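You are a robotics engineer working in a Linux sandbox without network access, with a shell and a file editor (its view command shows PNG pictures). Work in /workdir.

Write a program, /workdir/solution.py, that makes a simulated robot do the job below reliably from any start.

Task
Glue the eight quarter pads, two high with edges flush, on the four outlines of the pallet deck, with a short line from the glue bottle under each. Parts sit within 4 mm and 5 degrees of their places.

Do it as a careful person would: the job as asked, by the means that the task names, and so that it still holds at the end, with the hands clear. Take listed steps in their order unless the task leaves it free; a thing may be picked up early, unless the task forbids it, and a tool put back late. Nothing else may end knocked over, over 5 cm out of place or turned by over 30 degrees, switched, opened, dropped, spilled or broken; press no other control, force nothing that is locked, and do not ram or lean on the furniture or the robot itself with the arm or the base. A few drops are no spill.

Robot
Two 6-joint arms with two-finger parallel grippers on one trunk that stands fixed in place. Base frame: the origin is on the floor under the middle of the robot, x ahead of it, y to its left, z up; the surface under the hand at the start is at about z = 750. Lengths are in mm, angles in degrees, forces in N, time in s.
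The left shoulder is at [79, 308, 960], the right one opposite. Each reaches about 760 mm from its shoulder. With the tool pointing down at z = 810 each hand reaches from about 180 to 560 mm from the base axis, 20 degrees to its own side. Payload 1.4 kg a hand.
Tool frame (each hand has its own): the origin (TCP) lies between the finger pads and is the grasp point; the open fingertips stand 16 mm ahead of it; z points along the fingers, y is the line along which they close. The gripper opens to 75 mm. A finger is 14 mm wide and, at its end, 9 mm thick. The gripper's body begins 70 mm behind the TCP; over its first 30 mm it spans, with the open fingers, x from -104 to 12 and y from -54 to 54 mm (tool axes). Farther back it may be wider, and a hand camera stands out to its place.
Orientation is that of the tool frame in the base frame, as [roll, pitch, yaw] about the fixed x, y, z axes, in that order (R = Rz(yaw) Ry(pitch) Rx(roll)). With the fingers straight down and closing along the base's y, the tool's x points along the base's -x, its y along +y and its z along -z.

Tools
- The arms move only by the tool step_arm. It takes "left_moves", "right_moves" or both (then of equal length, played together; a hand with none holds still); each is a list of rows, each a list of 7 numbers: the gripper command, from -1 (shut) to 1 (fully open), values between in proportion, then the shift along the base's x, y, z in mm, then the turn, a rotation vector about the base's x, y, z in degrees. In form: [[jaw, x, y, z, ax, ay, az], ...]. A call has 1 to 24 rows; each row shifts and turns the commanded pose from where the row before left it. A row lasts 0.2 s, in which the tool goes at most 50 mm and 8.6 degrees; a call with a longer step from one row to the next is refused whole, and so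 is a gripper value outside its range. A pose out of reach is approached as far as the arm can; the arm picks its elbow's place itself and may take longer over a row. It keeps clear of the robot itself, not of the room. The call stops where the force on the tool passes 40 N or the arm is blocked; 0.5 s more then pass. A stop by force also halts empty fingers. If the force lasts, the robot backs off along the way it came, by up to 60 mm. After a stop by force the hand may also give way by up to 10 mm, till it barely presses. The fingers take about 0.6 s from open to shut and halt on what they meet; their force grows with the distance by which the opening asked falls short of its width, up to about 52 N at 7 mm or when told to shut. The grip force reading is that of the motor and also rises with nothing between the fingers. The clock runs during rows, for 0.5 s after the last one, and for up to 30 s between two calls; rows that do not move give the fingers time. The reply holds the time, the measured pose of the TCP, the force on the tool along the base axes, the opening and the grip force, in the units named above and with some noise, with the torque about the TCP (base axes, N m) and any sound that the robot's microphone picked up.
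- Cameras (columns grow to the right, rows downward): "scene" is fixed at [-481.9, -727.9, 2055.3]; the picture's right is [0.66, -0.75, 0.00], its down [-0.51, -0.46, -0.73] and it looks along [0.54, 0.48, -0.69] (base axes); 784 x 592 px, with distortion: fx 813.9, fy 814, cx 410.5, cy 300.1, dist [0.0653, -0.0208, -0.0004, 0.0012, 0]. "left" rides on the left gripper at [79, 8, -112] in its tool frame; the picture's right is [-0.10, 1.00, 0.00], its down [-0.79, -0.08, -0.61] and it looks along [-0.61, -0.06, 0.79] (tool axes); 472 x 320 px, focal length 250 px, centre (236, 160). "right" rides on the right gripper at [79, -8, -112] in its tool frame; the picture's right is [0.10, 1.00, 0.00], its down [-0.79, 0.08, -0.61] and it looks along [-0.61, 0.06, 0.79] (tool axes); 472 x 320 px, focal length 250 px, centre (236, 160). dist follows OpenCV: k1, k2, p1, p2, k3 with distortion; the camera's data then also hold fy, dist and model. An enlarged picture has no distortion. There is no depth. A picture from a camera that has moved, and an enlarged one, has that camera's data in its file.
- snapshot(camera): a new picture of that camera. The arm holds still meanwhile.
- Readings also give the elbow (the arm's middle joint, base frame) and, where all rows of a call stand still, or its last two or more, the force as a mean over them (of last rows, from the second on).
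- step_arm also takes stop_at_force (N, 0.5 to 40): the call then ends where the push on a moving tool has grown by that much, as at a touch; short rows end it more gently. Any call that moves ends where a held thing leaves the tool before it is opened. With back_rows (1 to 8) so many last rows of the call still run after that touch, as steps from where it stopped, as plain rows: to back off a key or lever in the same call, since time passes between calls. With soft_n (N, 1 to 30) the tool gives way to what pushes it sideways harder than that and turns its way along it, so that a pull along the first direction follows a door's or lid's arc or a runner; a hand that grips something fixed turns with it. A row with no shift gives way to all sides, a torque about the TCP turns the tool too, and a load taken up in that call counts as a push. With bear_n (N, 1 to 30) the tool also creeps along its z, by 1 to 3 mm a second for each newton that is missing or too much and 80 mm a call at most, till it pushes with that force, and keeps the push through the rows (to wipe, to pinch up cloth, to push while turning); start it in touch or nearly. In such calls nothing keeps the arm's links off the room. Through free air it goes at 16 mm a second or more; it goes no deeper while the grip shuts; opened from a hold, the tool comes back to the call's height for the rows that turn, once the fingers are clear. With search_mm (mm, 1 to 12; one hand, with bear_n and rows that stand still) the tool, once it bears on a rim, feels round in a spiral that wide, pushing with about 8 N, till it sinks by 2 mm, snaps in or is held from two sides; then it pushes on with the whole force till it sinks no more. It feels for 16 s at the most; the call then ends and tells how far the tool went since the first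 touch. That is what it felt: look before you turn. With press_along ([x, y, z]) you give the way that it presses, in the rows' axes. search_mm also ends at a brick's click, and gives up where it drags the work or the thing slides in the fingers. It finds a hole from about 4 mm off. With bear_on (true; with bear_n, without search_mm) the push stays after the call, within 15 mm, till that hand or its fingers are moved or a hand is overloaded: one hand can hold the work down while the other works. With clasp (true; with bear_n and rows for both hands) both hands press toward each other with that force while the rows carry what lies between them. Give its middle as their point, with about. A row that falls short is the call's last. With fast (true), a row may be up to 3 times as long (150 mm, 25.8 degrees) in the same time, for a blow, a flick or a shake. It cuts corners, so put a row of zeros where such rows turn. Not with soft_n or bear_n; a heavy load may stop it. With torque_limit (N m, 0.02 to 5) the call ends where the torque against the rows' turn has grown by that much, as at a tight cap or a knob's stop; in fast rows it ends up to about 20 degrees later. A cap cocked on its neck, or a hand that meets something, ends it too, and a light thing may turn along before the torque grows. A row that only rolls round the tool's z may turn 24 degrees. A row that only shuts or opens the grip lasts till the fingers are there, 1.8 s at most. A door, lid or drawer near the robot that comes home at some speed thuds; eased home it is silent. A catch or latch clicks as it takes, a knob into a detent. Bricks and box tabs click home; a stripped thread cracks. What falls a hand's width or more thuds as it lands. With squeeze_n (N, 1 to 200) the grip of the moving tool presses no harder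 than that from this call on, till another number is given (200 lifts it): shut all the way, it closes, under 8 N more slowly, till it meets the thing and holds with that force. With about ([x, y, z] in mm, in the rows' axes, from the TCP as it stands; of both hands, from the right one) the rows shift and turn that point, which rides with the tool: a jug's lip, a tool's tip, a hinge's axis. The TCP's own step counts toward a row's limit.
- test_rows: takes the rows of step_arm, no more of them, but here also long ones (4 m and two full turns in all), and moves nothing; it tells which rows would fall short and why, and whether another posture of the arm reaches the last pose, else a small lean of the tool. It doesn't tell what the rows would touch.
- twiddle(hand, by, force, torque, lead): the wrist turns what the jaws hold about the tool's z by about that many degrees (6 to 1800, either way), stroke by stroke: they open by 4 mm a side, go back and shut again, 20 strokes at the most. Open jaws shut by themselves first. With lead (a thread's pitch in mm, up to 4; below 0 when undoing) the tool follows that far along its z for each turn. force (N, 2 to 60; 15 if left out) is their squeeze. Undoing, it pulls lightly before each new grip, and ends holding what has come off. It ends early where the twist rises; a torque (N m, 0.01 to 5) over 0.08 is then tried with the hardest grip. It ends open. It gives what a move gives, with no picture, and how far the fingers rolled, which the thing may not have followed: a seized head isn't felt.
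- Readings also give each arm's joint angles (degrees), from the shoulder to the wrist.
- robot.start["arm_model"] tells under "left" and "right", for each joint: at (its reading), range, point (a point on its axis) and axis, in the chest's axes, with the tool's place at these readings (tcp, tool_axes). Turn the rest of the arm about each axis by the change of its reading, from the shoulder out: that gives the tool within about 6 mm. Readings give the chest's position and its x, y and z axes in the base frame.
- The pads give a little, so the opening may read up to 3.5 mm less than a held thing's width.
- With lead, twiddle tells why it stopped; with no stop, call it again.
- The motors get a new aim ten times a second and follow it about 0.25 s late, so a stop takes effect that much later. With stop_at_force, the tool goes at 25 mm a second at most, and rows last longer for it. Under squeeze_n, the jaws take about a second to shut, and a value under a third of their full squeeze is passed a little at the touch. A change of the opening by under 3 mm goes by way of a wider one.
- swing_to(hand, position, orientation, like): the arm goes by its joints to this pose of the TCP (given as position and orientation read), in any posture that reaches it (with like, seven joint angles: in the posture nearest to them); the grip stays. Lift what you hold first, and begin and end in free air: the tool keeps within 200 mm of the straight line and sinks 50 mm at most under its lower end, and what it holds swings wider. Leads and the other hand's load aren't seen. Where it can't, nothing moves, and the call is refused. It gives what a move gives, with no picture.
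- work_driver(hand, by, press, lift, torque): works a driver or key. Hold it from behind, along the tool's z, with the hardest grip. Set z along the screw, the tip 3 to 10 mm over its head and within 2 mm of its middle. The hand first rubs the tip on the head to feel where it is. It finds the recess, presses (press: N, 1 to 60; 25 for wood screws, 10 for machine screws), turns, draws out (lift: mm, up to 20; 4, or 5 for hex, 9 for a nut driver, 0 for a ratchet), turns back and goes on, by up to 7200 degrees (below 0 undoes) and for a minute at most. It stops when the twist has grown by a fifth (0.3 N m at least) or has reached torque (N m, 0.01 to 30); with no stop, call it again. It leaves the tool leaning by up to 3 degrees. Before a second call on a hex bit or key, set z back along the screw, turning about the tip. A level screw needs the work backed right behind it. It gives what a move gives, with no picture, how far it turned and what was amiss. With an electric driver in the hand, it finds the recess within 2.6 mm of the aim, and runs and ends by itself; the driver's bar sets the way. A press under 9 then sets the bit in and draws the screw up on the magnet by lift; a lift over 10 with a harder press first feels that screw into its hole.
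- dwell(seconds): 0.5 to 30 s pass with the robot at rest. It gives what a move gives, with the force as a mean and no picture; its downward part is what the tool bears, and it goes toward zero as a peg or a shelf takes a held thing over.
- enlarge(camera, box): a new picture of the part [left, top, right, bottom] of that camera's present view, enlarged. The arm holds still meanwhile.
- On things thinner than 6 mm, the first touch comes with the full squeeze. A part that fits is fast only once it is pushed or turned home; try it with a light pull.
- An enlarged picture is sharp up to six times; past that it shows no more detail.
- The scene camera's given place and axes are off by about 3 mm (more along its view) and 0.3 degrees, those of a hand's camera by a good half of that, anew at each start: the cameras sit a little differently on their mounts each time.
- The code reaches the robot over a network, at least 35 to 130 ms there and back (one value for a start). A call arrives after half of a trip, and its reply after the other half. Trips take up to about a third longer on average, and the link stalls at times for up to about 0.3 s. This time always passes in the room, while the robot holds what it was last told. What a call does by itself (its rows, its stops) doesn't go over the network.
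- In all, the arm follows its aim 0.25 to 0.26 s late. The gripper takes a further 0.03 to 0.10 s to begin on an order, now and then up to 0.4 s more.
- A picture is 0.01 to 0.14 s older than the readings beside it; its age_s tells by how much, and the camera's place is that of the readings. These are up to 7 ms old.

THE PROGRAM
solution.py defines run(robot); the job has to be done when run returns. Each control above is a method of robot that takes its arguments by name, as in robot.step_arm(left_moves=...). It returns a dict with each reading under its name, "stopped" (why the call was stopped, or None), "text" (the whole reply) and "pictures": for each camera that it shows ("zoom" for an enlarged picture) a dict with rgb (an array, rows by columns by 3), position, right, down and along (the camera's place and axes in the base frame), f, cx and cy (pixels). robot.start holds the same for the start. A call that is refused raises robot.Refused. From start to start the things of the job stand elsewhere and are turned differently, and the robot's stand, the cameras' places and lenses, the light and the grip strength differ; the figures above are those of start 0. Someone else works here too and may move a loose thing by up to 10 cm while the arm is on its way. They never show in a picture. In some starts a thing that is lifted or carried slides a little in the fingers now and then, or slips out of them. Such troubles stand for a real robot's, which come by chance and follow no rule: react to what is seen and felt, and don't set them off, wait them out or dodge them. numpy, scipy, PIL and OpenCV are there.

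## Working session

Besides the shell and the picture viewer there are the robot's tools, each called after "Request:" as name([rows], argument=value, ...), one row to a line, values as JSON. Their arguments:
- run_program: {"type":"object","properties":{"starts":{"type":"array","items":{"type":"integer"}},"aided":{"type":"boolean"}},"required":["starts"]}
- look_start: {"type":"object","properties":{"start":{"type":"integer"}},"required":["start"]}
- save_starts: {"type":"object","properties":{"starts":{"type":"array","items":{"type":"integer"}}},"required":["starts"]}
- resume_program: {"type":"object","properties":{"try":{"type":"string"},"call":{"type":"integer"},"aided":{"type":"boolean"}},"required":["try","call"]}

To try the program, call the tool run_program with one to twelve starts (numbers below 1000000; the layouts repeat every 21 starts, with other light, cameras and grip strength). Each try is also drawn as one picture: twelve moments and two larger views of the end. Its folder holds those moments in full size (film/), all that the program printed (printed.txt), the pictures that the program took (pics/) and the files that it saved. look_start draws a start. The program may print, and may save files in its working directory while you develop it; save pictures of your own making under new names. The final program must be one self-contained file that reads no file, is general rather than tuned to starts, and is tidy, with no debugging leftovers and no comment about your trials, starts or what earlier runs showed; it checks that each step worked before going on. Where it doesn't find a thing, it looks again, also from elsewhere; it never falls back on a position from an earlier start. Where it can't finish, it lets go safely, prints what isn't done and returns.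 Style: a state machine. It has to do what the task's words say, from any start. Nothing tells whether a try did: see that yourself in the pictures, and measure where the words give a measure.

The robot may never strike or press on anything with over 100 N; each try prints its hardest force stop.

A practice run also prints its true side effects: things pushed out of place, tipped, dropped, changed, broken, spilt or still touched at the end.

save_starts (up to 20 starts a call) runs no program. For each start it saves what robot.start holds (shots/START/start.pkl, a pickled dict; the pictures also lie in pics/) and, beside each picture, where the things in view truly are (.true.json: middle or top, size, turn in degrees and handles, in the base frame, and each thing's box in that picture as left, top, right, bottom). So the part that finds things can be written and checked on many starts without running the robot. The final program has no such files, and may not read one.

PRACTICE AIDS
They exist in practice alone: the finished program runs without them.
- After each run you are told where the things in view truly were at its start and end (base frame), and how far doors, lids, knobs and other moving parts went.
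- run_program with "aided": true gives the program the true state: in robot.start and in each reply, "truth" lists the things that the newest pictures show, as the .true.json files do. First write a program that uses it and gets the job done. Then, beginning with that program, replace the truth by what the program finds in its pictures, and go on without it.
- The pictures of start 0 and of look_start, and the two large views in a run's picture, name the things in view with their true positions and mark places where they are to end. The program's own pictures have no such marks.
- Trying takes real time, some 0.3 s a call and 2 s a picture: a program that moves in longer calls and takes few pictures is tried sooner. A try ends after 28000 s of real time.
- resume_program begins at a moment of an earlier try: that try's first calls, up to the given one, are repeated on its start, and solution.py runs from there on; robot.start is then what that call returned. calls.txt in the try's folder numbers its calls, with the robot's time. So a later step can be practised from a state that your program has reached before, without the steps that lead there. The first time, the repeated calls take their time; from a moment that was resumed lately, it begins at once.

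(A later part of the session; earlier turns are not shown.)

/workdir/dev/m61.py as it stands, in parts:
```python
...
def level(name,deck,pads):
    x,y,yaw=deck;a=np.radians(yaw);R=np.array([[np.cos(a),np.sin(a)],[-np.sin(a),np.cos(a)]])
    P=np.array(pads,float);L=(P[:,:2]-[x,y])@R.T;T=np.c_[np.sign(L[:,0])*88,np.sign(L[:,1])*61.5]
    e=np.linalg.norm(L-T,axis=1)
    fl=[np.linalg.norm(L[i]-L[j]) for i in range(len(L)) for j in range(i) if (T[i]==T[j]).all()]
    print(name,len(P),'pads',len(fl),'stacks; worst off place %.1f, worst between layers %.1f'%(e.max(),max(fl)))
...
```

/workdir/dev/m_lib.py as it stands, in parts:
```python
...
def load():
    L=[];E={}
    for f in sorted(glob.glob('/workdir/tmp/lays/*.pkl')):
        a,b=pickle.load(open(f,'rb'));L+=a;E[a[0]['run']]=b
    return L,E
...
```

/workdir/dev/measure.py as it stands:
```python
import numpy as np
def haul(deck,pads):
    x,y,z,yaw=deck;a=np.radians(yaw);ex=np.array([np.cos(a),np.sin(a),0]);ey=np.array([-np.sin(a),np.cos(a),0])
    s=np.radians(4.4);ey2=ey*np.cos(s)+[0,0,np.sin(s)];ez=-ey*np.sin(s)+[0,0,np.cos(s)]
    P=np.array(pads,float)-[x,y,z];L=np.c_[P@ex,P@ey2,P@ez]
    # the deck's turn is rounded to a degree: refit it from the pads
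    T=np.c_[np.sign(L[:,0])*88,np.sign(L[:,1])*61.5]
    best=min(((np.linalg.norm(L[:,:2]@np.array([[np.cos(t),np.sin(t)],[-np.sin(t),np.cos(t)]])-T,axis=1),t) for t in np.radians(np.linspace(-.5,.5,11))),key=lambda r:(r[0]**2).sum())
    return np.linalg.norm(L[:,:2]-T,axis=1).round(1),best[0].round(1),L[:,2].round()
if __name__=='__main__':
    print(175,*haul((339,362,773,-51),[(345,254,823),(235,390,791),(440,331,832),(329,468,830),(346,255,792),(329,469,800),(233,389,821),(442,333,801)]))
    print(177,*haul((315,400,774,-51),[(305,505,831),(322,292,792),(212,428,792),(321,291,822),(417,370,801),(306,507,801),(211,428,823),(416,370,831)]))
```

View /workdir/runs/061_start193/film.png

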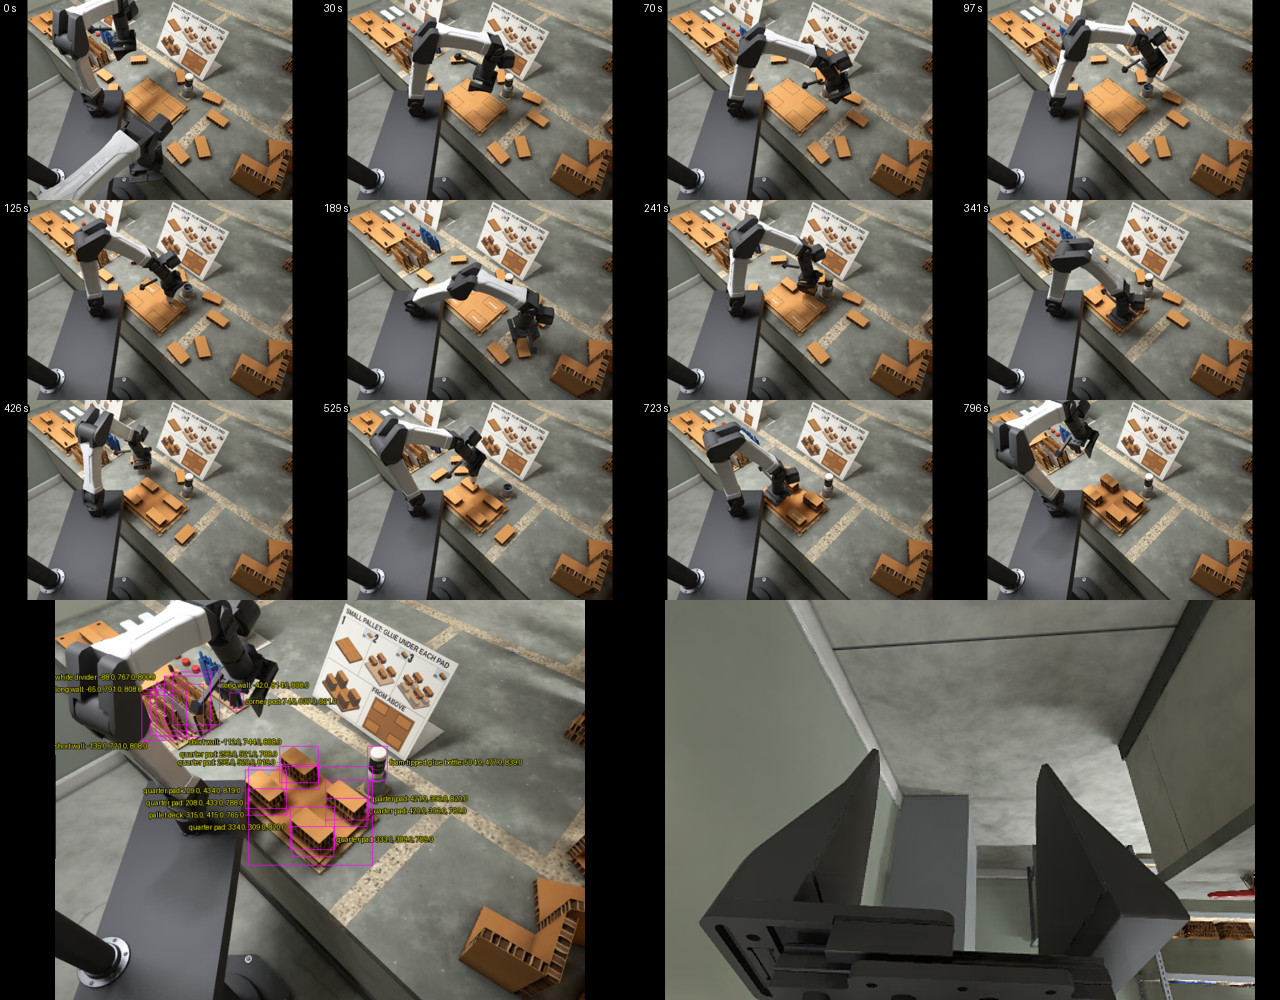

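Request:
run_program(starts=[196,197,198,199,200,201,202,203,204])

```text
start 196: the program ran to its end; ended at 905 s after 521 calls; force stops 0; side effects: none; picture: runs/062_start196/film.png
truly, at the start (base frame, mm): quarter pad middle [422.0, 112.0, 765.0], turned 148.0 degrees; quarter pad middle [48.0, 481.0, 765.0], turned 149.0 degrees; quarter pad middle [593.0, 127.0, 765.0], turned -141.0 degrees; quarter pad middle [104.0, 554.0, 765.0], turned -39.0 degrees; quarter pad middle [553.0, 241.0, 765.0], turned -36.0 degrees; quarter pad middle [260.0, 598.0, 765.0], turned 7.0 degrees; quarter pad middle [560.0, 526.0, 765.0], turned -37.0 degrees; quarter pad middle [385.0, 554.0, 765.0], turned -138.0 degrees; corner post middle [74.0, 766.0, 821.0], turned -135.0 degrees; pallet deck middle [315.0, 343.0, 765.0], turned -45.0 degrees; long wall middle [-42.0, 743.0, 808.0], turned -45.0 degrees; long wall middle [-65.0, 720.0, 808.0], turned -45.0 degrees; corner post middle [31.0, 810.0, 821.0], turned 135.0 degrees; white divider middle [-88.0, 697.0, 800.0], turned -45.0 degrees; short wall middle [-112.0, 673.0, 808.0], turned -45.0 degrees; short wall middle [-135.0, 650.0, 808.0], turned -45.0 degrees
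truly, at the end (base frame, mm): quarter pad middle [328.0, 467.0, 830.0], turned 130.0 degrees; quarter pad middle [234.0, 389.0, 791.0], turned -50.0 degrees; quarter pad middle [348.0, 254.0, 823.0], turned 130.0 degrees; quarter pad middle [351.0, 254.0, 792.0], turned 130.0 degrees; quarter pad middle [442.0, 332.0, 832.0], turned -50.0 degrees; quarter pad middle [329.0, 468.0, 800.0], turned -50.0 degrees; quarter pad middle [233.0, 388.0, 821.0], turned -50.0 degrees; quarter pad middle [444.0, 333.0, 801.0], turned 130.0 degrees; pallet deck middle [340.0, 362.0, 773.0], turned -50.0 degrees; corner post middle [74.0, 766.0, 821.0], turned -135.0 degrees; foam-tipped glue bottle middle [504.0, 406.0, 839.0], turned -45.0 degrees; leaflet middle [409.0, 780.0, 883.0], turned -47.0 degrees; long wall middle [-42.0, 743.0, 808.0], turned -45.0 degrees; long wall middle [-65.0, 720.0, 808.0], turned -45.0 degrees; corner post middle [31.0, 810.0, 821.0], turned 135.0 degrees; white divider middle [-88.0, 697.0, 800.0], turned -45.0 degrees
All eight pads are glued on.

start 197: the program ran to its end; ended at 888 s after 485 calls; force stops 0; side effects: none; picture: runs/062_start197/film.png
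truly, at the start (base frame, mm): quarter pad middle [360.0, -286.0, 765.0], turned 21.0 degrees; quarter pad middle [357.0, 260.0, 765.0], turned 56.0 degrees; quarter pad middle [465.0, -266.0, 765.0], turned -85.0 degrees; quarter pad middle [493.0, 265.0, 765.0], turned -118.0 degrees; quarter pad middle [561.0, -244.0, 765.0], turned -70.0 degrees; quarter pad middle [620.0, 282.0, 765.0], turned -137.0 degrees; quarter pad middle [676.0, -210.0, 765.0], turned 131.0 degrees; quarter pad middle [651.0, 114.0, 765.0], turned -14.0 degrees; short wall middle [364.0, 555.0, 808.0], turned -90.0 degrees; short wall middle [397.0, 555.0, 808.0], turned -90.0 degrees; white divider middle [430.0, 555.0, 800.0], turned -90.0 degrees; long wall middle [463.0, 555.0, 808.0], turned -90.0 degrees; long wall middle [496.0, 555.0, 808.0], turned -90.0 degrees; corner post middle [595.0, 490.0, 821.0], turned 180.0 degrees; corner post middle [595.0, 550.0, 821.0], turned 90.0 degrees; pallet deck middle [465.0, 20.0, 765.0], turned -90.0 degrees
truly, at the end (base frame, mm): quarter pad middle [402.0, -69.0, 820.0], turned 91.0 degrees; quarter pad middle [402.0, 109.0, 819.0], turned -90.0 degrees; quarter pad middle [403.0, -68.0, 789.0], turned -90.0 degrees; quarter pad middle [402.0, 109.0, 789.0], turned 90.0 degrees; quarter pad middle [526.0, -68.0, 789.0], turned 90.0 degrees; quarter pad middle [528.0, 108.0, 788.0], turned 90.0 degrees; quarter pad middle [527.0, -67.0, 819.0], turned -90.0 degrees; quarter pad middle [526.0, 108.0, 818.0], turned -90.0 degrees; short wall middle [364.0, 555.0, 808.0], turned -90.0 degrees; short wall middle [397.0, 555.0, 808.0], turned -90.0 degrees; white divider middle [430.0, 555.0, 800.0], turned -90.0 degrees; corner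 protector middle [495.0, -552.0, 830.0], turned 10.0 degrees; long wall middle [463.0, 555.0, 808.0], turned -90.0 degrees; long wall middle [496.0, 555.0, 808.0], turned -90.0 degrees
All eight pads are glued on.

start 198: the program ran to its end; ended at 884 s after 508 calls; force stops 0; side effects: none; picture: runs/062_start198/film.png
truly, at the start (base frame, mm): quarter pad middle [374.0, 134.0, 765.0], turned 170.0 degrees; quarter pad middle [39.0, 506.0, 765.0], turned -167.0 degrees; quarter pad middle [493.0, 167.0, 765.0], turned -32.0 degrees; quarter pad middle [93.0, 613.0, 765.0], turned -58.0 degrees; quarter pad middle [528.0, 245.0, 765.0], turned -45.0 degrees; quarter pad middle [316.0, 593.0, 765.0], turned -61.0 degrees; quarter pad middle [564.0, 532.0, 765.0], turned 23.0 degrees; quarter pad middle [156.0, 717.0, 765.0], turned -41.0 degrees; corner post middle [39.0, 802.0, 821.0], turned -135.0 degrees; long wall middle [-100.0, 755.0, 808.0], turned -45.0 degrees; long wall middle [-77.0, 779.0, 808.0], turned -45.0 degrees; white divider middle [-124.0, 732.0, 800.0], turned -45.0 degrees; pallet deck middle [279.0, 378.0, 765.0], turned -45.0 degrees; leaflet middle [359.0, 812.0, 883.0], turned -36.0 degrees; corner post middle [-59.0, 916.0, 821.0], turned -45.0 degrees; foam-tipped glue bottle middle [470.0, 442.0, 839.0], turned -45.0 degrees
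truly, at the end (base frame, mm): quarter pad middle [319.0, 289.0, 822.0], turned 129.0 degrees; quarter pad middle [321.0, 291.0, 792.0], turned 130.0 degrees; quarter pad middle [414.0, 367.0, 831.0], turned -51.0 degrees; quarter pad middle [303.0, 504.0, 830.0], turned -51.0 degrees; quarter pad middle [207.0, 426.0, 821.0], turned 130.0 degrees; quarter pad middle [304.0, 505.0, 800.0], turned -51.0 degrees; quarter pad middle [210.0, 427.0, 791.0], turned 130.0 degrees; quarter pad middle [416.0, 369.0, 801.0], turned 129.0 degrees; pallet deck middle [314.0, 399.0, 773.0], turned -51.0 degrees; foam-tipped glue bottle middle [468.0, 441.0, 839.0], turned -44.0 degrees; leaflet middle [359.0, 812.0, 883.0], turned -36.0 degrees; corner post middle [39.0, 802.0, 821.0], turned -135.0 degrees; long wall middle [-77.0, 779.0, 808.0], turned -45.0 degrees; long wall middle [-100.0, 755.0, 808.0], turned -45.0 degrees; corner post middle [-4.0, 845.0, 821.0], turned 135.0 degrees; white divider middle [-124.0, 732.0, 800.0], turned -45.0 degrees
All eight pads are glued on.

start 199: the program ran to its end; ended at 915 s after 516 calls; force stops 0; side effects: none; picture: runs/062_start199/film.png
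truly, at the start (base frame, mm): quarter pad middle [394.0, -283.0, 765.0], turned -179.0 degrees; quarter pad middle [382.0, 416.0, 765.0], turned 89.0 degrees; quarter pad middle [482.0, -171.0, 765.0], turned -178.0 degrees; quarter pad middle [475.0, 370.0, 765.0], turned -101.0 degrees; quarter pad middle [552.0, -271.0, 765.0], turned 1.0 degrees; quarter pad middle [656.0, 320.0, 765.0], turned -102.0 degrees; quarter pad middle [648.0, -140.0, 765.0], turned 175.0 degrees; quarter pad middle [673.0, 116.0, 765.0], turned -145.0 degrees; short wall middle [364.0, 605.0, 808.0], turned -90.0 degrees; short wall middle [397.0, 605.0, 808.0], turned -90.0 degrees; white divider middle [430.0, 605.0, 800.0], turned -90.0 degrees; long wall middle [463.0, 605.0, 808.0], turned -90.0 degrees; long wall middle [496.0, 605.0, 808.0], turned -90.0 degrees; corner protector middle [495.0, -502.0, 830.0], turned 10.0 degrees; corner post middle [595.0, 540.0, 821.0], turned 180.0 degrees; corner post middle [595.0, 600.0, 821.0], turned 90.0 degrees
truly, at the end (base frame, mm): quarter pad middle [405.0, -18.0, 789.0], turned -90.0 degrees; quarter pad middle [528.0, 159.0, 789.0], turned -90.0 degrees; quarter pad middle [527.0, -17.0, 788.0], turned -90.0 degrees; quarter pad middle [405.0, 159.0, 788.0], turned 90.0 degrees; quarter pad middle [406.0, -17.0, 819.0], turned 90.0 degrees; quarter pad middle [405.0, 159.0, 819.0], turned 90.0 degrees; quarter pad middle [527.0, -18.0, 818.0], turned -90.0 degrees; quarter pad middle [528.0, 159.0, 819.0], turned 90.0 degrees; short wall middle [364.0, 605.0, 808.0], turned -90.0 degrees; short wall middle [397.0, 605.0, 808.0], turned -90.0 degrees; white divider middle [430.0, 605.0, 800.0], turned -90.0 degrees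; long wall middle [463.0, 605.0, 808.0], turned -90.0 degrees; corner protector middle [495.0, -502.0, 830.0], turned 10.0 degrees; long wall middle [496.0, 605.0, 808.0], turned -90.0 degrees
All eight pads are glued on.

start 200: the program ran to its end; ended at 848 s after 472 calls; force stops 0; side effects: none; picture: runs/062_start200/film.png
truly, at the start (base frame, mm): quarter pad middle [319.0, -272.0, 765.0], turned -99.0 degrees; quarter pad middle [329.0, 371.0, 765.0], turned 99.0 degrees; quarter pad middle [422.0, -178.0, 765.0], turned -89.0 degrees; quarter pad middle [420.0, 310.0, 765.0], turned -84.0 degrees; quarter pad middle [524.0, -165.0, 765.0], turned -93.0 degrees; quarter pad middle [603.0, 236.0, 765.0], turned -66.0 degrees; quarter pad middle [687.0, -168.0, 765.0], turned -95.0 degrees; quarter pad middle [572.0, 372.0, 765.0], turned -59.0 degrees; short wall middle [314.0, 605.0, 808.0], turned -90.0 degrees; short wall middle [347.0, 605.0, 808.0], turned -90.0 degrees; white divider middle [380.0, 605.0, 800.0], turned -90.0 degrees; long wall middle [413.0, 605.0, 808.0], turned -90.0 degrees; corner protector middle [445.0, -502.0, 830.0], turned 10.0 degrees; long wall middle [446.0, 605.0, 808.0], turned -90.0 degrees; corner post middle [545.0, 540.0, 821.0], turned 180.0 degrees; corner post middle [545.0, 600.0, 821.0], turned 90.0 degrees
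truly, at the end (base frame, mm): quarter pad middle [354.0, -18.0, 819.0], turned -90.0 degrees; quarter pad middle [354.0, 158.0, 819.0], turned 90.0 degrees; quarter pad middle [354.0, -19.0, 789.0], turned -90.0 degrees; quarter pad middle [477.0, 158.0, 788.0], turned -90.0 degrees; quarter pad middle [476.0, -20.0, 788.0], turned -90.0 degrees; quarter pad middle [478.0, 157.0, 819.0], turned -90.0 degrees; quarter pad middle [477.0, -20.0, 819.0], turned 90.0 degrees; quarter pad middle [353.0, 158.0, 789.0], turned 90.0 degrees; short wall middle [314.0, 605.0, 808.0], turned -90.0 degrees; short wall middle [347.0, 605.0, 808.0], turned -90.0 degrees; white divider middle [380.0, 605.0, 800.0], turned -90.0 degrees; corner protector middle [445.0, -502.0, 830.0], turned 10.0 degrees; long wall middle [413.0, 605.0, 808.0], turned -90.0 degrees; long wall middle [446.0, 605.0, 808.0], turned -90.0 degrees; corner post middle [545.0, 540.0, 821.0], turned 180.0 degrees; corner post middle [545.0, 600.0, 821.0], turned 90.0 degrees
pick: the right arm was stopped: stopped in row 6 (right hand): the held thing left the tool; the commanded pose is now the measured one
All eight pads are glued on.

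start 201: the program ran to its end; ended at 956 s after 487 calls; force stops 0; side effects: none; picture: runs/062_start201/film.png
truly, at the start (base frame, mm): quarter pad middle [402.0, -309.0, 765.0], turned 160.0 degrees; quarter pad middle [433.0, 403.0, 765.0], turned -75.0 degrees; quarter pad middle [389.0, -188.0, 765.0], turned 88.0 degrees; quarter pad middle [548.0, 300.0, 765.0], turned -40.0 degrees; quarter pad middle [577.0, -231.0, 765.0], turned -134.0 degrees; quarter pad middle [668.0, 345.0, 765.0], turned 107.0 degrees; quarter pad middle [759.0, -145.0, 765.0], turned -148.0 degrees; quarter pad middle [666.0, 95.0, 765.0], turned -73.0 degrees; short wall middle [364.0, 605.0, 808.0], turned -90.0 degrees; short wall middle [397.0, 605.0, 808.0], turned -90.0 degrees; white divider middle [430.0, 605.0, 800.0], turned -90.0 degrees; long wall middle [463.0, 605.0, 808.0], turned -90.0 degrees; corner protector middle [495.0, -502.0, 830.0], turned 10.0 degrees; long wall middle [496.0, 605.0, 808.0], turned -90.0 degrees; corner post middle [595.0, 540.0, 821.0], turned 180.0 degrees; corner post middle [595.0, 600.0, 821.0], turned 90.0 degrees
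truly, at the end (base frame, mm): quarter pad middle [404.0, -19.0, 819.0], turned -90.0 degrees; quarter pad middle [526.0, 156.0, 788.0], turned 90.0 degrees; quarter pad middle [404.0, -20.0, 788.0], turned 90.0 degrees; quarter pad middle [403.0, 158.0, 788.0], turned -90.0 degrees; quarter pad middle [526.0, -18.0, 788.0], turned -90.0 degrees; quarter pad middle [404.0, 157.0, 818.0], turned -90.0 degrees; quarter pad middle [525.0, -18.0, 818.0], turned -90.0 degrees; quarter pad middle [526.0, 157.0, 819.0], turned 90.0 degrees; short wall middle [364.0, 605.0, 808.0], turned -90.0 degrees; short wall middle [397.0, 605.0, 808.0], turned -90.0 degrees; white divider middle [430.0, 605.0, 800.0], turned -90.0 degrees; corner protector middle [495.0, -502.0, 830.0], turned 10.0 degrees; long wall middle [463.0, 605.0, 808.0], turned -90.0 degrees; long wall middle [496.0, 605.0, 808.0], turned -90.0 degrees
All eight pads are glued on.

start 202: the program ran to its end; ended at 857 s after 503 calls; force stops 0; side effects: none; picture: runs/062_start202/film.png
truly, at the start (base frame, mm): quarter pad middle [389.0, -256.0, 765.0], turned 164.0 degrees; quarter pad middle [323.0, 408.0, 765.0], turned 98.0 degrees; quarter pad middle [364.0, -111.0, 765.0], turned 63.0 degrees; quarter pad middle [411.0, 394.0, 765.0], turned -92.0 degrees; quarter pad middle [604.0, -227.0, 765.0], turned 29.0 degrees; quarter pad middle [493.0, 389.0, 765.0], turned -84.0 degrees; quarter pad middle [609.0, -66.0, 765.0], turned -87.0 degrees; quarter pad middle [508.0, 489.0, 765.0], turned 1.0 degrees; short wall middle [314.0, 655.0, 808.0], turned -90.0 degrees; short wall middle [347.0, 655.0, 808.0], turned -90.0 degrees; corner protector middle [445.0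, -452.0, 830.0], turned 10.0 degrees; white divider middle [380.0, 655.0, 800.0], turned -90.0 degrees; long wall middle [413.0, 655.0, 808.0], turned -90.0 degrees; long wall middle [446.0, 655.0, 808.0], turned -90.0 degrees; corner post middle [545.0, 590.0, 821.0], turned 180.0 degrees; pallet deck middle [415.0, 120.0, 765.0], turned -90.0 degrees
truly, at the end (base frame, mm): quarter pad middle [356.0, 33.0, 819.0], turned -91.0 degrees; quarter pad middle [478.0, 208.0, 789.0], turned -90.0 degrees; quarter pad middle [356.0, 34.0, 789.0], turned 90.0 degrees; quarter pad middle [356.0, 209.0, 789.0], turned 90.0 degrees; quarter pad middle [478.0, 33.0, 788.0], turned 90.0 degrees; quarter pad middle [355.0, 209.0, 819.0], turned 90.0 degrees; quarter pad middle [478.0, 31.0, 818.0], turned -90.0 degrees; quarter pad middle [478.0, 208.0, 820.0], turned 90.0 degrees; corner protector middle [445.0, -452.0, 830.0], turned 10.0 degrees; white divider middle [380.0, 655.0, 800.0], turned -90.0 degrees; long wall middle [413.0, 655.0, 808.0], turned -90.0 degrees; long wall middle [446.0, 655.0, 808.0], turned -90.0 degrees; skew-cut single-ply offcut middle [572.0, -642.0, 925.0], turned 51.0 degrees; corner post middle [545.0, 590.0, 821.0], turned 180.0 degrees; corner post middle [545.0, 650.0, 821.0], turned 90.0 degrees
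All eight pads are glued on.

start 203: the program ran to its end; ended at 825 s after 462 calls; force stops 0; side effects: none; picture: runs/062_start203/film.png
truly, at the start (base frame, mm): quarter pad middle [323.0, -153.0, 765.0], turned -108.0 degrees; quarter pad middle [331.0, 416.0, 765.0], turned 67.0 degrees; quarter pad middle [448.0, -265.0, 765.0], turned 111.0 degrees; quarter pad middle [352.0, 291.0, 765.0], turned -39.0 degrees; quarter pad middle [643.0, -300.0, 765.0], turned 150.0 degrees; quarter pad middle [457.0, 436.0, 765.0], turned -138.0 degrees; quarter pad middle [606.0, -184.0, 765.0], turned 36.0 degrees; quarter pad middle [637.0, 361.0, 765.0], turned -53.0 degrees; pallet deck middle [415.0, 70.0, 765.0], turned -90.0 degrees; corner protector middle [445.0, -502.0, 830.0], turned 10.0 degrees; foam-tipped glue bottle middle [595.0, -20.0, 839.0], turned -90.0 degrees
truly, at the end (base frame, mm): quarter pad middle [477.0, 159.0, 788.0], turned -90.0 degrees; quarter pad middle [478.0, 159.0, 818.0], turned -90.0 degrees; quarter pad middle [354.0, -17.0, 788.0], turned -90.0 degrees; quarter pad middle [356.0, 159.0, 788.0], turned -90.0 degrees; quarter pad middle [477.0, -17.0, 788.0], turned -90.0 degrees; quarter pad middle [478.0, -17.0, 818.0], turned 90.0 degrees; quarter pad middle [354.0, -17.0, 818.0], turned 90.0 degrees; quarter pad middle [356.0, 159.0, 818.0], turned -90.0 degrees; short wall middle [314.0, 605.0, 808.0], turned -90.0 degrees; short wall middle [347.0, 605.0, 808.0], turned -90.0 degrees; white divider middle [380.0, 605.0, 800.0], turned -90.0 degrees; corner protector middle [445.0, -502.0, 830.0], turned 10.0 degrees; long wall middle [413.0, 605.0, 808.0], turned -90.0 degrees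; long wall middle [451.0, 609.0, 808.0], turned -90.0 degrees; corner post middle [545.0, 540.0, 821.0], turned 180.0 degrees; corner post middle [545.0, 600.0, 821.0], turned 90.0 degrees
pick: the fingers don't get down
All eight pads are glued on.

start 204: the program ran to its end; ended at 1156 s after 592 calls; force stops 0; side effects: none; picture: runs/062_start204/film.png
truly, at the start (base frame, mm): quarter pad middle [315.0, -100.0, 765.0], turned -73.0 degrees; quarter pad middle [332.0, 525.0, 765.0], turned -94.0 degrees; quarter pad middle [404.0, -106.0, 765.0], turned -83.0 degrees; quarter pad middle [602.0, 599.0, 765.0], turned -87.0 degrees; quarter pad middle [489.0, -144.0, 765.0], turned -95.0 degrees; quarter pad middle [495.0, 486.0, 765.0], turned -9.0 degrees; quarter pad middle [650.0, -89.0, 765.0], turned 124.0 degrees; quarter pad middle [644.0, 388.0, 765.0], turned -116.0 degrees; corner protector middle [445.0, -352.0, 830.0], turned 10.0 degrees; pallet deck middle [415.0, 220.0, 765.0], turned -90.0 degrees; short wall middle [314.0, 755.0, 808.0], turned -90.0 degrees; short wall middle [347.0, 755.0, 808.0], turned -90.0 degrees; white divider middle [380.0, 755.0, 800.0], turned -90.0 degrees; long wall middle [413.0, 755.0, 808.0], turned -90.0 degrees; long wall middle [446.0, 755.0, 808.0], turned -90.0 degrees; corner protector middle [622.0, -416.0, 830.0], turned 29.0 degrees
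truly, at the end (base frame, mm): quarter pad middle [355.0, 131.0, 788.0], turned -90.0 degrees; quarter pad middle [355.0, 308.0, 788.0], turned -90.0 degrees; quarter pad middle [478.0, 131.0, 789.0], turned -90.0 degrees; quarter pad middle [478.0, 308.0, 820.0], turned 90.0 degrees; quarter pad middle [355.0, 132.0, 818.0], turned 90.0 degrees; quarter pad middle [478.0, 308.0, 789.0], turned 90.0 degrees; quarter pad middle [355.0, 307.0, 819.0], turned -90.0 degrees; quarter pad middle [478.0, 131.0, 819.0], turned 90.0 degrees; short wall middle [314.0, 755.0, 808.0], turned -90.0 degrees; corner protector middle [445.0, -352.0, 830.0], turned 10.0 degrees; short wall middle [347.0, 755.0, 808.0], turned -90.0 degrees; white divider middle [380.0, 755.0, 800.0], turned -90.0 degrees; long wall middle [413.0, 755.0, 808.0], turned -90.0 degrees; skew-cut single-ply offcut middle [572.0, -542.0, 925.0], turned 51.0 degrees; long wall middle [446.0, 755.0, 808.0], turned -90.0 degrees
All eight pads are glued on.
```

```bash
cd /workdir/dev; cat > m62.py <<'EOF'
from m61 import level
from measure import haul
level(197,(465,20,-90),[(402,-69),(402,109),(403,-68),(402,109),(526,-68),(528,108),(527,-67),(526,108)])
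level(199,(465,70,-90),[(405,-18),(528,159),(527,-17),(405,159),(406,-17),(405,159),(527,-18),(528,159)])
level(200,(415,70,-90),[(354,-18),(354,158),(354,-19),(477,158),(476,-20),(478,157),(477,-20),(353,158)])
level(201,(465,70,-90),[(404,-19),(526,156),(404,-20),(403,158),(526,-18),(404,157),(525,-18),(526,157)])
level(202,(415,120,-90),[(356,33),(478,208),(356,34),(356,209),(478,33),(355,209),(478,31),(478,208)])
level(203,(415,70,-90),[(477,159),(478,159),(354,-17),(356,159),(477,-17),(478,-17),(354,-17),(356,159)])
level(204,(415,220,-90),[(355,131),(355,308),(478,131),(478,308),(355,132),(478,308),(355,307),(478,131)])
print(196,*haul((340,362,773,-50),[(328,467,830),(234,389,791),(348,254,823),(351,254,792),(442,332,832),(329,468,800),(233,388,821),(444,333,801)]))
print(198,*haul((314,399,773,-51),[(319,289,822),(321,291,792),(414,367,831),(303,504,830),(207,426,821),(304,505,800),(210,427,791),(416,369,801)]))
EOF
python m62.py; cd ../runs/062_start203; ls pics | wc -l; ls pics | grep png | tr '\n' ' ' | cut -c1-2500; ls film
```

```text
197 8 pads 4 stacks; worst off place 1.8, worst between layers 2.0
199 8 pads 4 stacks; worst off place 2.7, worst between layers 1.4
200 8 pads 4 stacks; worst off place 2.1, worst between layers 1.4
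201 8 pads 4 stacks; worst off place 2.1, worst between layers 1.4
202 8 pads 4 stacks; worst off place 3.2, worst between layers 2.0
203 8 pads 4 stacks; worst off place 2.7, worst between layers 1.0
204 8 pads 4 stacks; worst off place 1.8, worst between layers 1.0
196 [1.  1.1 2.2 2.8 1.8 0.3 0.7 1.8] [1.5 1.2 1.8 2.2 1.5 0.6 1.2 1.7] [52. 23. 55. 24. 54. 22. 53. 23.]
198 [0.6 0.7 0.4 0.6 0.8 0.9 0.8 1. ] [0.5 0.2 0.2 0.7 0.7 0.4 0.6 0.4] [54. 24. 53. 52. 53. 22. 23. 23.]
270
000_left.png 000_right.png 000_scene.png 003_left.png 006_left.png 008_left.png 012_left.png 015_left.png 018_left.png 020_left.png 024_right.png 029_right.png 032_right.png 034_right.png 037_right.png 039_right.png 042_right.png 044_right.png 047_right.png 049_right.png 053_left.png 056_left.png 058_left.png 061_left.png 065_left.png 069_right.png 073_left.png 079_left.png 082_left.png 089_left.png 096_left.png 105_left.png 112_left.png 117_left.png 120_left.png 122_left.png 125_left.png 127_left.png 129_left.png 131_left.png 133_left.png 138_left.png 140_left.png 142_left.png 147_left.png 149_left.png 156_left.png 161_right.png 163_right.png 168_right.png 171_right.png 173_right.png 183_right.png 190_right.png 196_right.png 200_left.png 202_left.png 206_left.png 208_left.png 211_left.png 215_left.png 219_left.png 226_left.png 229_right.png 231_right.png 236_right.png 239_right.png 241_right.png 247_right.png 250_right.png 257_right.png 261_left.png 265_left.png 270_left.png 276_left.png 279_left.png 284_left.png 286_left.png 294_left.png 300_left.png 307_left.png 313_left.png 320_left.png 323_left.png 325_left.png 327_left.png 329_left.png 331_left.png 333_left.png 335_left.png 339_left.png 343_left.png 345_left.png 353_left.png 359_left.png 366_left.png 368_left.png 370_left.png 376_left.png 378_left.png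 382_left.png 384_left.png 387_left.png 391_left.png 396_left.png 402_left.png 405_right.png 411_right.png 416_right.png 418_right.png 420_right.png 428_right.png 430_right.png 437_right.png 440_left.png 443_left.png 449_left.png 451_left.png 456_left.png 458_left.png 465_left.png 470_left.png 474_left.png 476_left.png 478_left.png 480_left.png 484_left.png 486_left.png 488_left.png 491_left.png 494_left.png 498_left.png 500_left.png 503_left.png 510_left.png 
00_0s.png
01_32s.png
02_75s.png
03_102s.png
04_150s.png
05_192s.png
06_268s.png
07_337s.png
08_466s.png
09_580s.png
10_757s.png
11_825s.png
```

View /workdir/runs/062_start203/film.png

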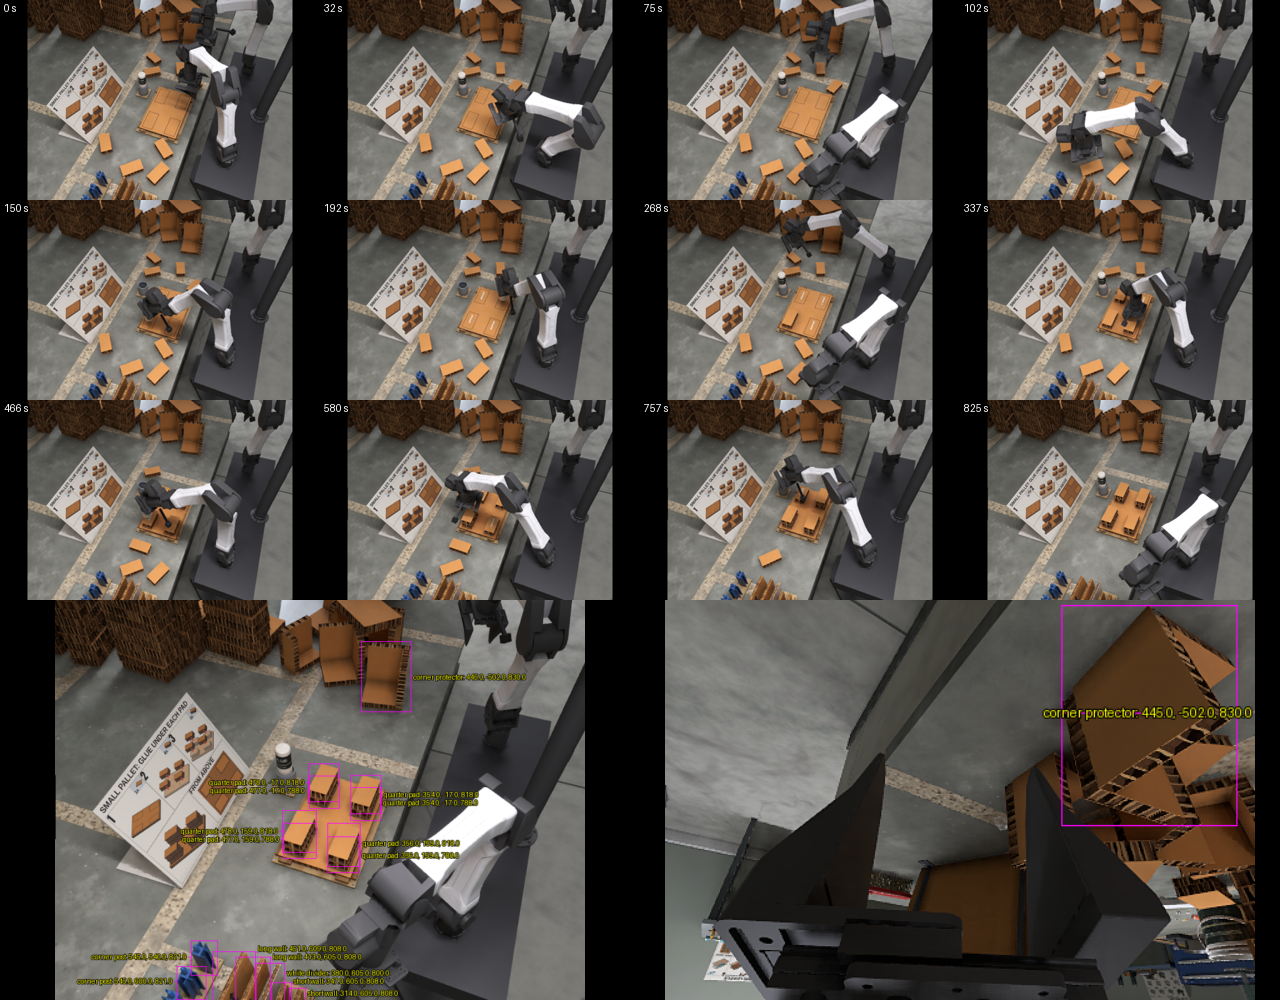

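```bash
cd /workdir/runs/062_start203; python - <<'EOF'
import cv2,numpy as np,json,glob,os
fs=sorted(glob.glob('pics/*_left.png'))
for f in fs:
    j=json.load(open(f[:-4]+'.json'));p=np.array(j['position'])
    if p[1]>380 : print(os.path.basename(f),p.round(),np.round(j['along'],2))
ims=[]
for n in (451,456,458,465,470,474,476,478,480):
    im=cv2.imread(f'pics/{n:03d}_left.png');cv2.putText(im,str(n),(4,18),0,0.6,(0,255,255),2);ims.append(im)
cv2.imwrite('/workdir/tmp/m203.png',np.vstack([np.hstack(ims[i:i+3]) for i in (0,3,6)]))
EOF
tail -45 calls.txt | tr '\n' ';' | cut -c1-1200
```

```text
006_left.png [ 426.  395. 1007.] [-0.06 -0.92 -0.39]
261_left.png [560. 450. 900.] [ 0.56 -0.71 -0.42]
265_left.png [560. 454. 877.] [ 0.57 -0.7  -0.43]
440_left.png [290. 404. 989.] [ 0.78  0.13 -0.61]
443_left.png [370. 516. 933.] [ 0.43 -0.36 -0.83]
449_left.png [324. 463. 988.] [ 0.64 -0.46 -0.61]
418 747.6 s step_arm;419 748.8 s step_arm;420 750.8 s step_arm;421 753.2 s step_arm;422 753.2 s snapshot;423 754.4 s step_arm;424 756.6 s step_arm;425 756.6 s snapshot;426 758.7 s step_arm;427 758.7 s snapshot;428 762.5 s step_arm;429 762.5 s snapshot;430 764.2 s step_arm;431 764.3 s snapshot;432 766.3 s step_arm;433 768.0 s step_arm;434 769.8 s step_arm;435 769.9 s snapshot;436 775.8 s step_arm;437 775.8 s snapshot;438 778.1 s step_arm;439 778.2 s snapshot;440 779.4 s step_arm;441 780.4 s step_arm;442 780.4 s snapshot;443 781.6 s step_arm;444 782.8 s step_arm;445 782.8 s snapshot;446 784.0 s step_arm;447 785.0 s step_arm;448 785.9 s step_arm;449 786.0 s snapshot;450 787.2 s step_arm;451 787.3 s snapshot;452 788.7 s step_arm;453 790.0 s step_arm;454 790.0 s snapshot;455 792.8 s dwell;456 793.8 s step_arm;457 800.3 s dwell;458 801.9 s step_arm;459 803.6 s step_arm;460 803.7 s snapshot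;461 809.1 s step_arm;462 824.7 s dwell;
```

View /workdir/tmp/m203.png

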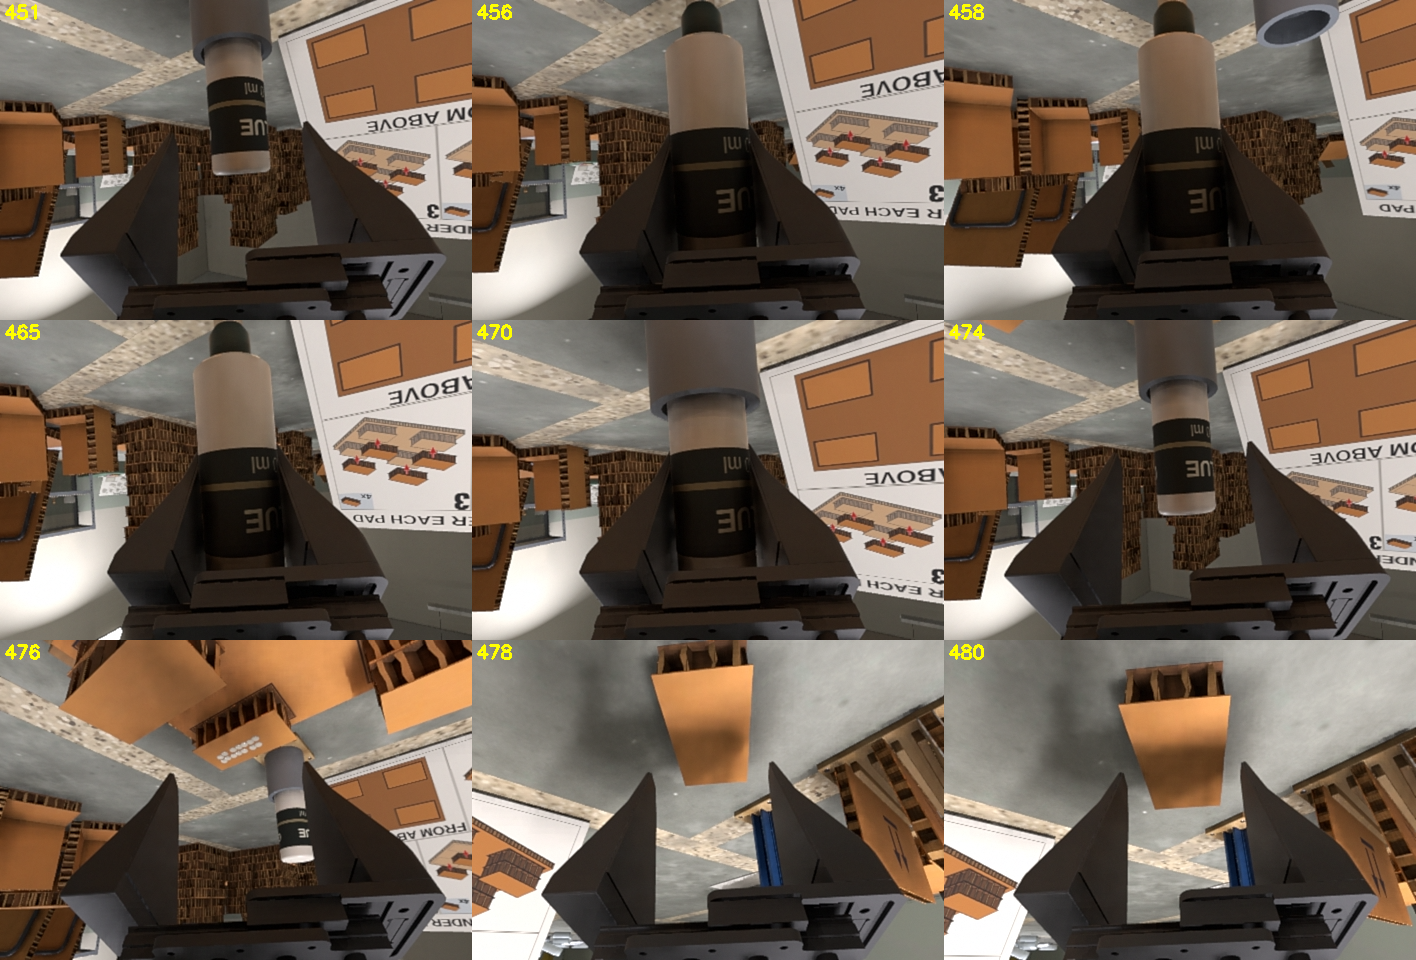

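```bash
cd /workdir/runs/062_start203; python - <<'EOF'
import cv2,numpy as np,json
ims=[]
for n in (378,382,384,387,391,440,443,449,478):
    im=cv2.imread(f'pics/{n:03d}_left.png');j=json.load(open(f'pics/{n:03d}_left.json'));print(n,np.round(j['position']),np.round(j['along'],2))
    cv2.putText(im,str(n),(4,18),0,0.6,(0,255,255),2);ims.append(im)
cv2.imwrite('/workdir/tmp/m203.png',np.vstack([np.hstack(ims[i:i+3]) for i in (0,3,6)]))
EOF
sed -n 385,404p calls.txt | tr '\n' ';'
```

```text
378 [388. 327. 917.] [ 0.6  -0.08 -0.8 ]
382 [388. 328. 938.] [ 0.6  -0.07 -0.8 ]
384 [370. 232. 982.] [-0.08 -0.61 -0.79]
387 [370. 236. 944.] [-0.06 -0.61 -0.79]
391 [368. 236. 939.] [-0.07 -0.6  -0.79]
440 [290. 404. 989.] [ 0.78  0.13 -0.61]
443 [370. 516. 933.] [ 0.43 -0.36 -0.83]
449 [324. 463. 988.] [ 0.64 -0.46 -0.61]
478 [394. 310. 905.] [ 0.63  0.57 -0.53]
385 673.2 s dwell;386 674.1 s step_arm;387 680.7 s dwell;388 682.3 s step_arm;389 684.0 s step_arm;390 684.1 s snapshot;391 696.8 s step_arm;392 699.4 s step_arm;393 699.5 s snapshot;394 705.1 s step_arm;395 706.6 s step_arm;396 706.7 s snapshot;397 708.7 s step_arm;398 712.6 s step_arm;399 714.4 s step_arm;400 717.1 s step_arm;401 717.2 s snapshot;402 721.0 s step_arm;403 721.0 s snapshot;404 723.2 s step_arm;
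```

View /workdir/tmp/m203.png

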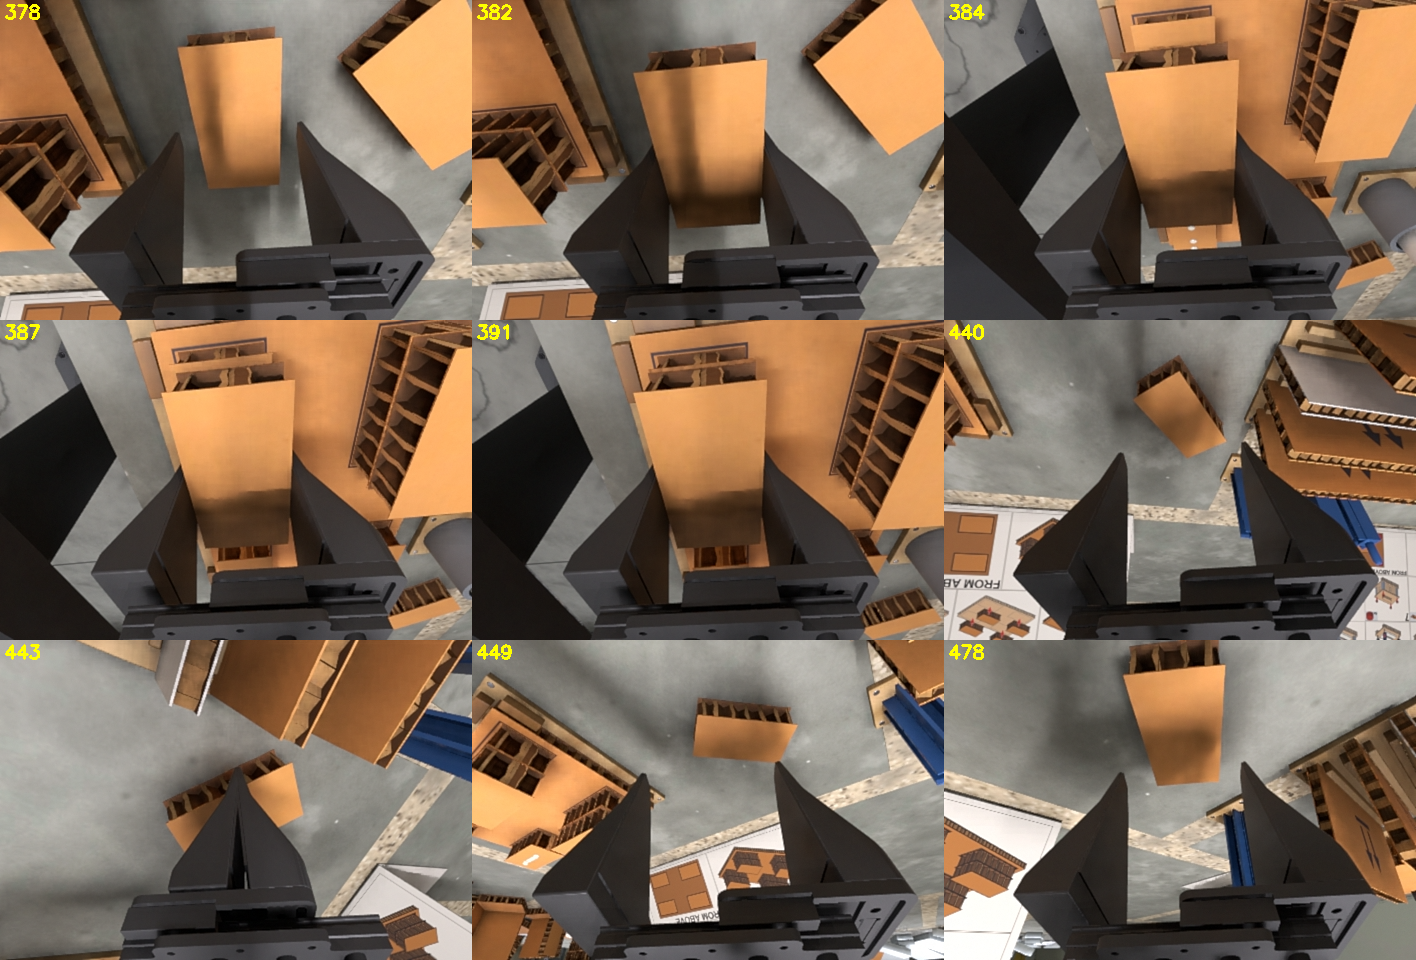

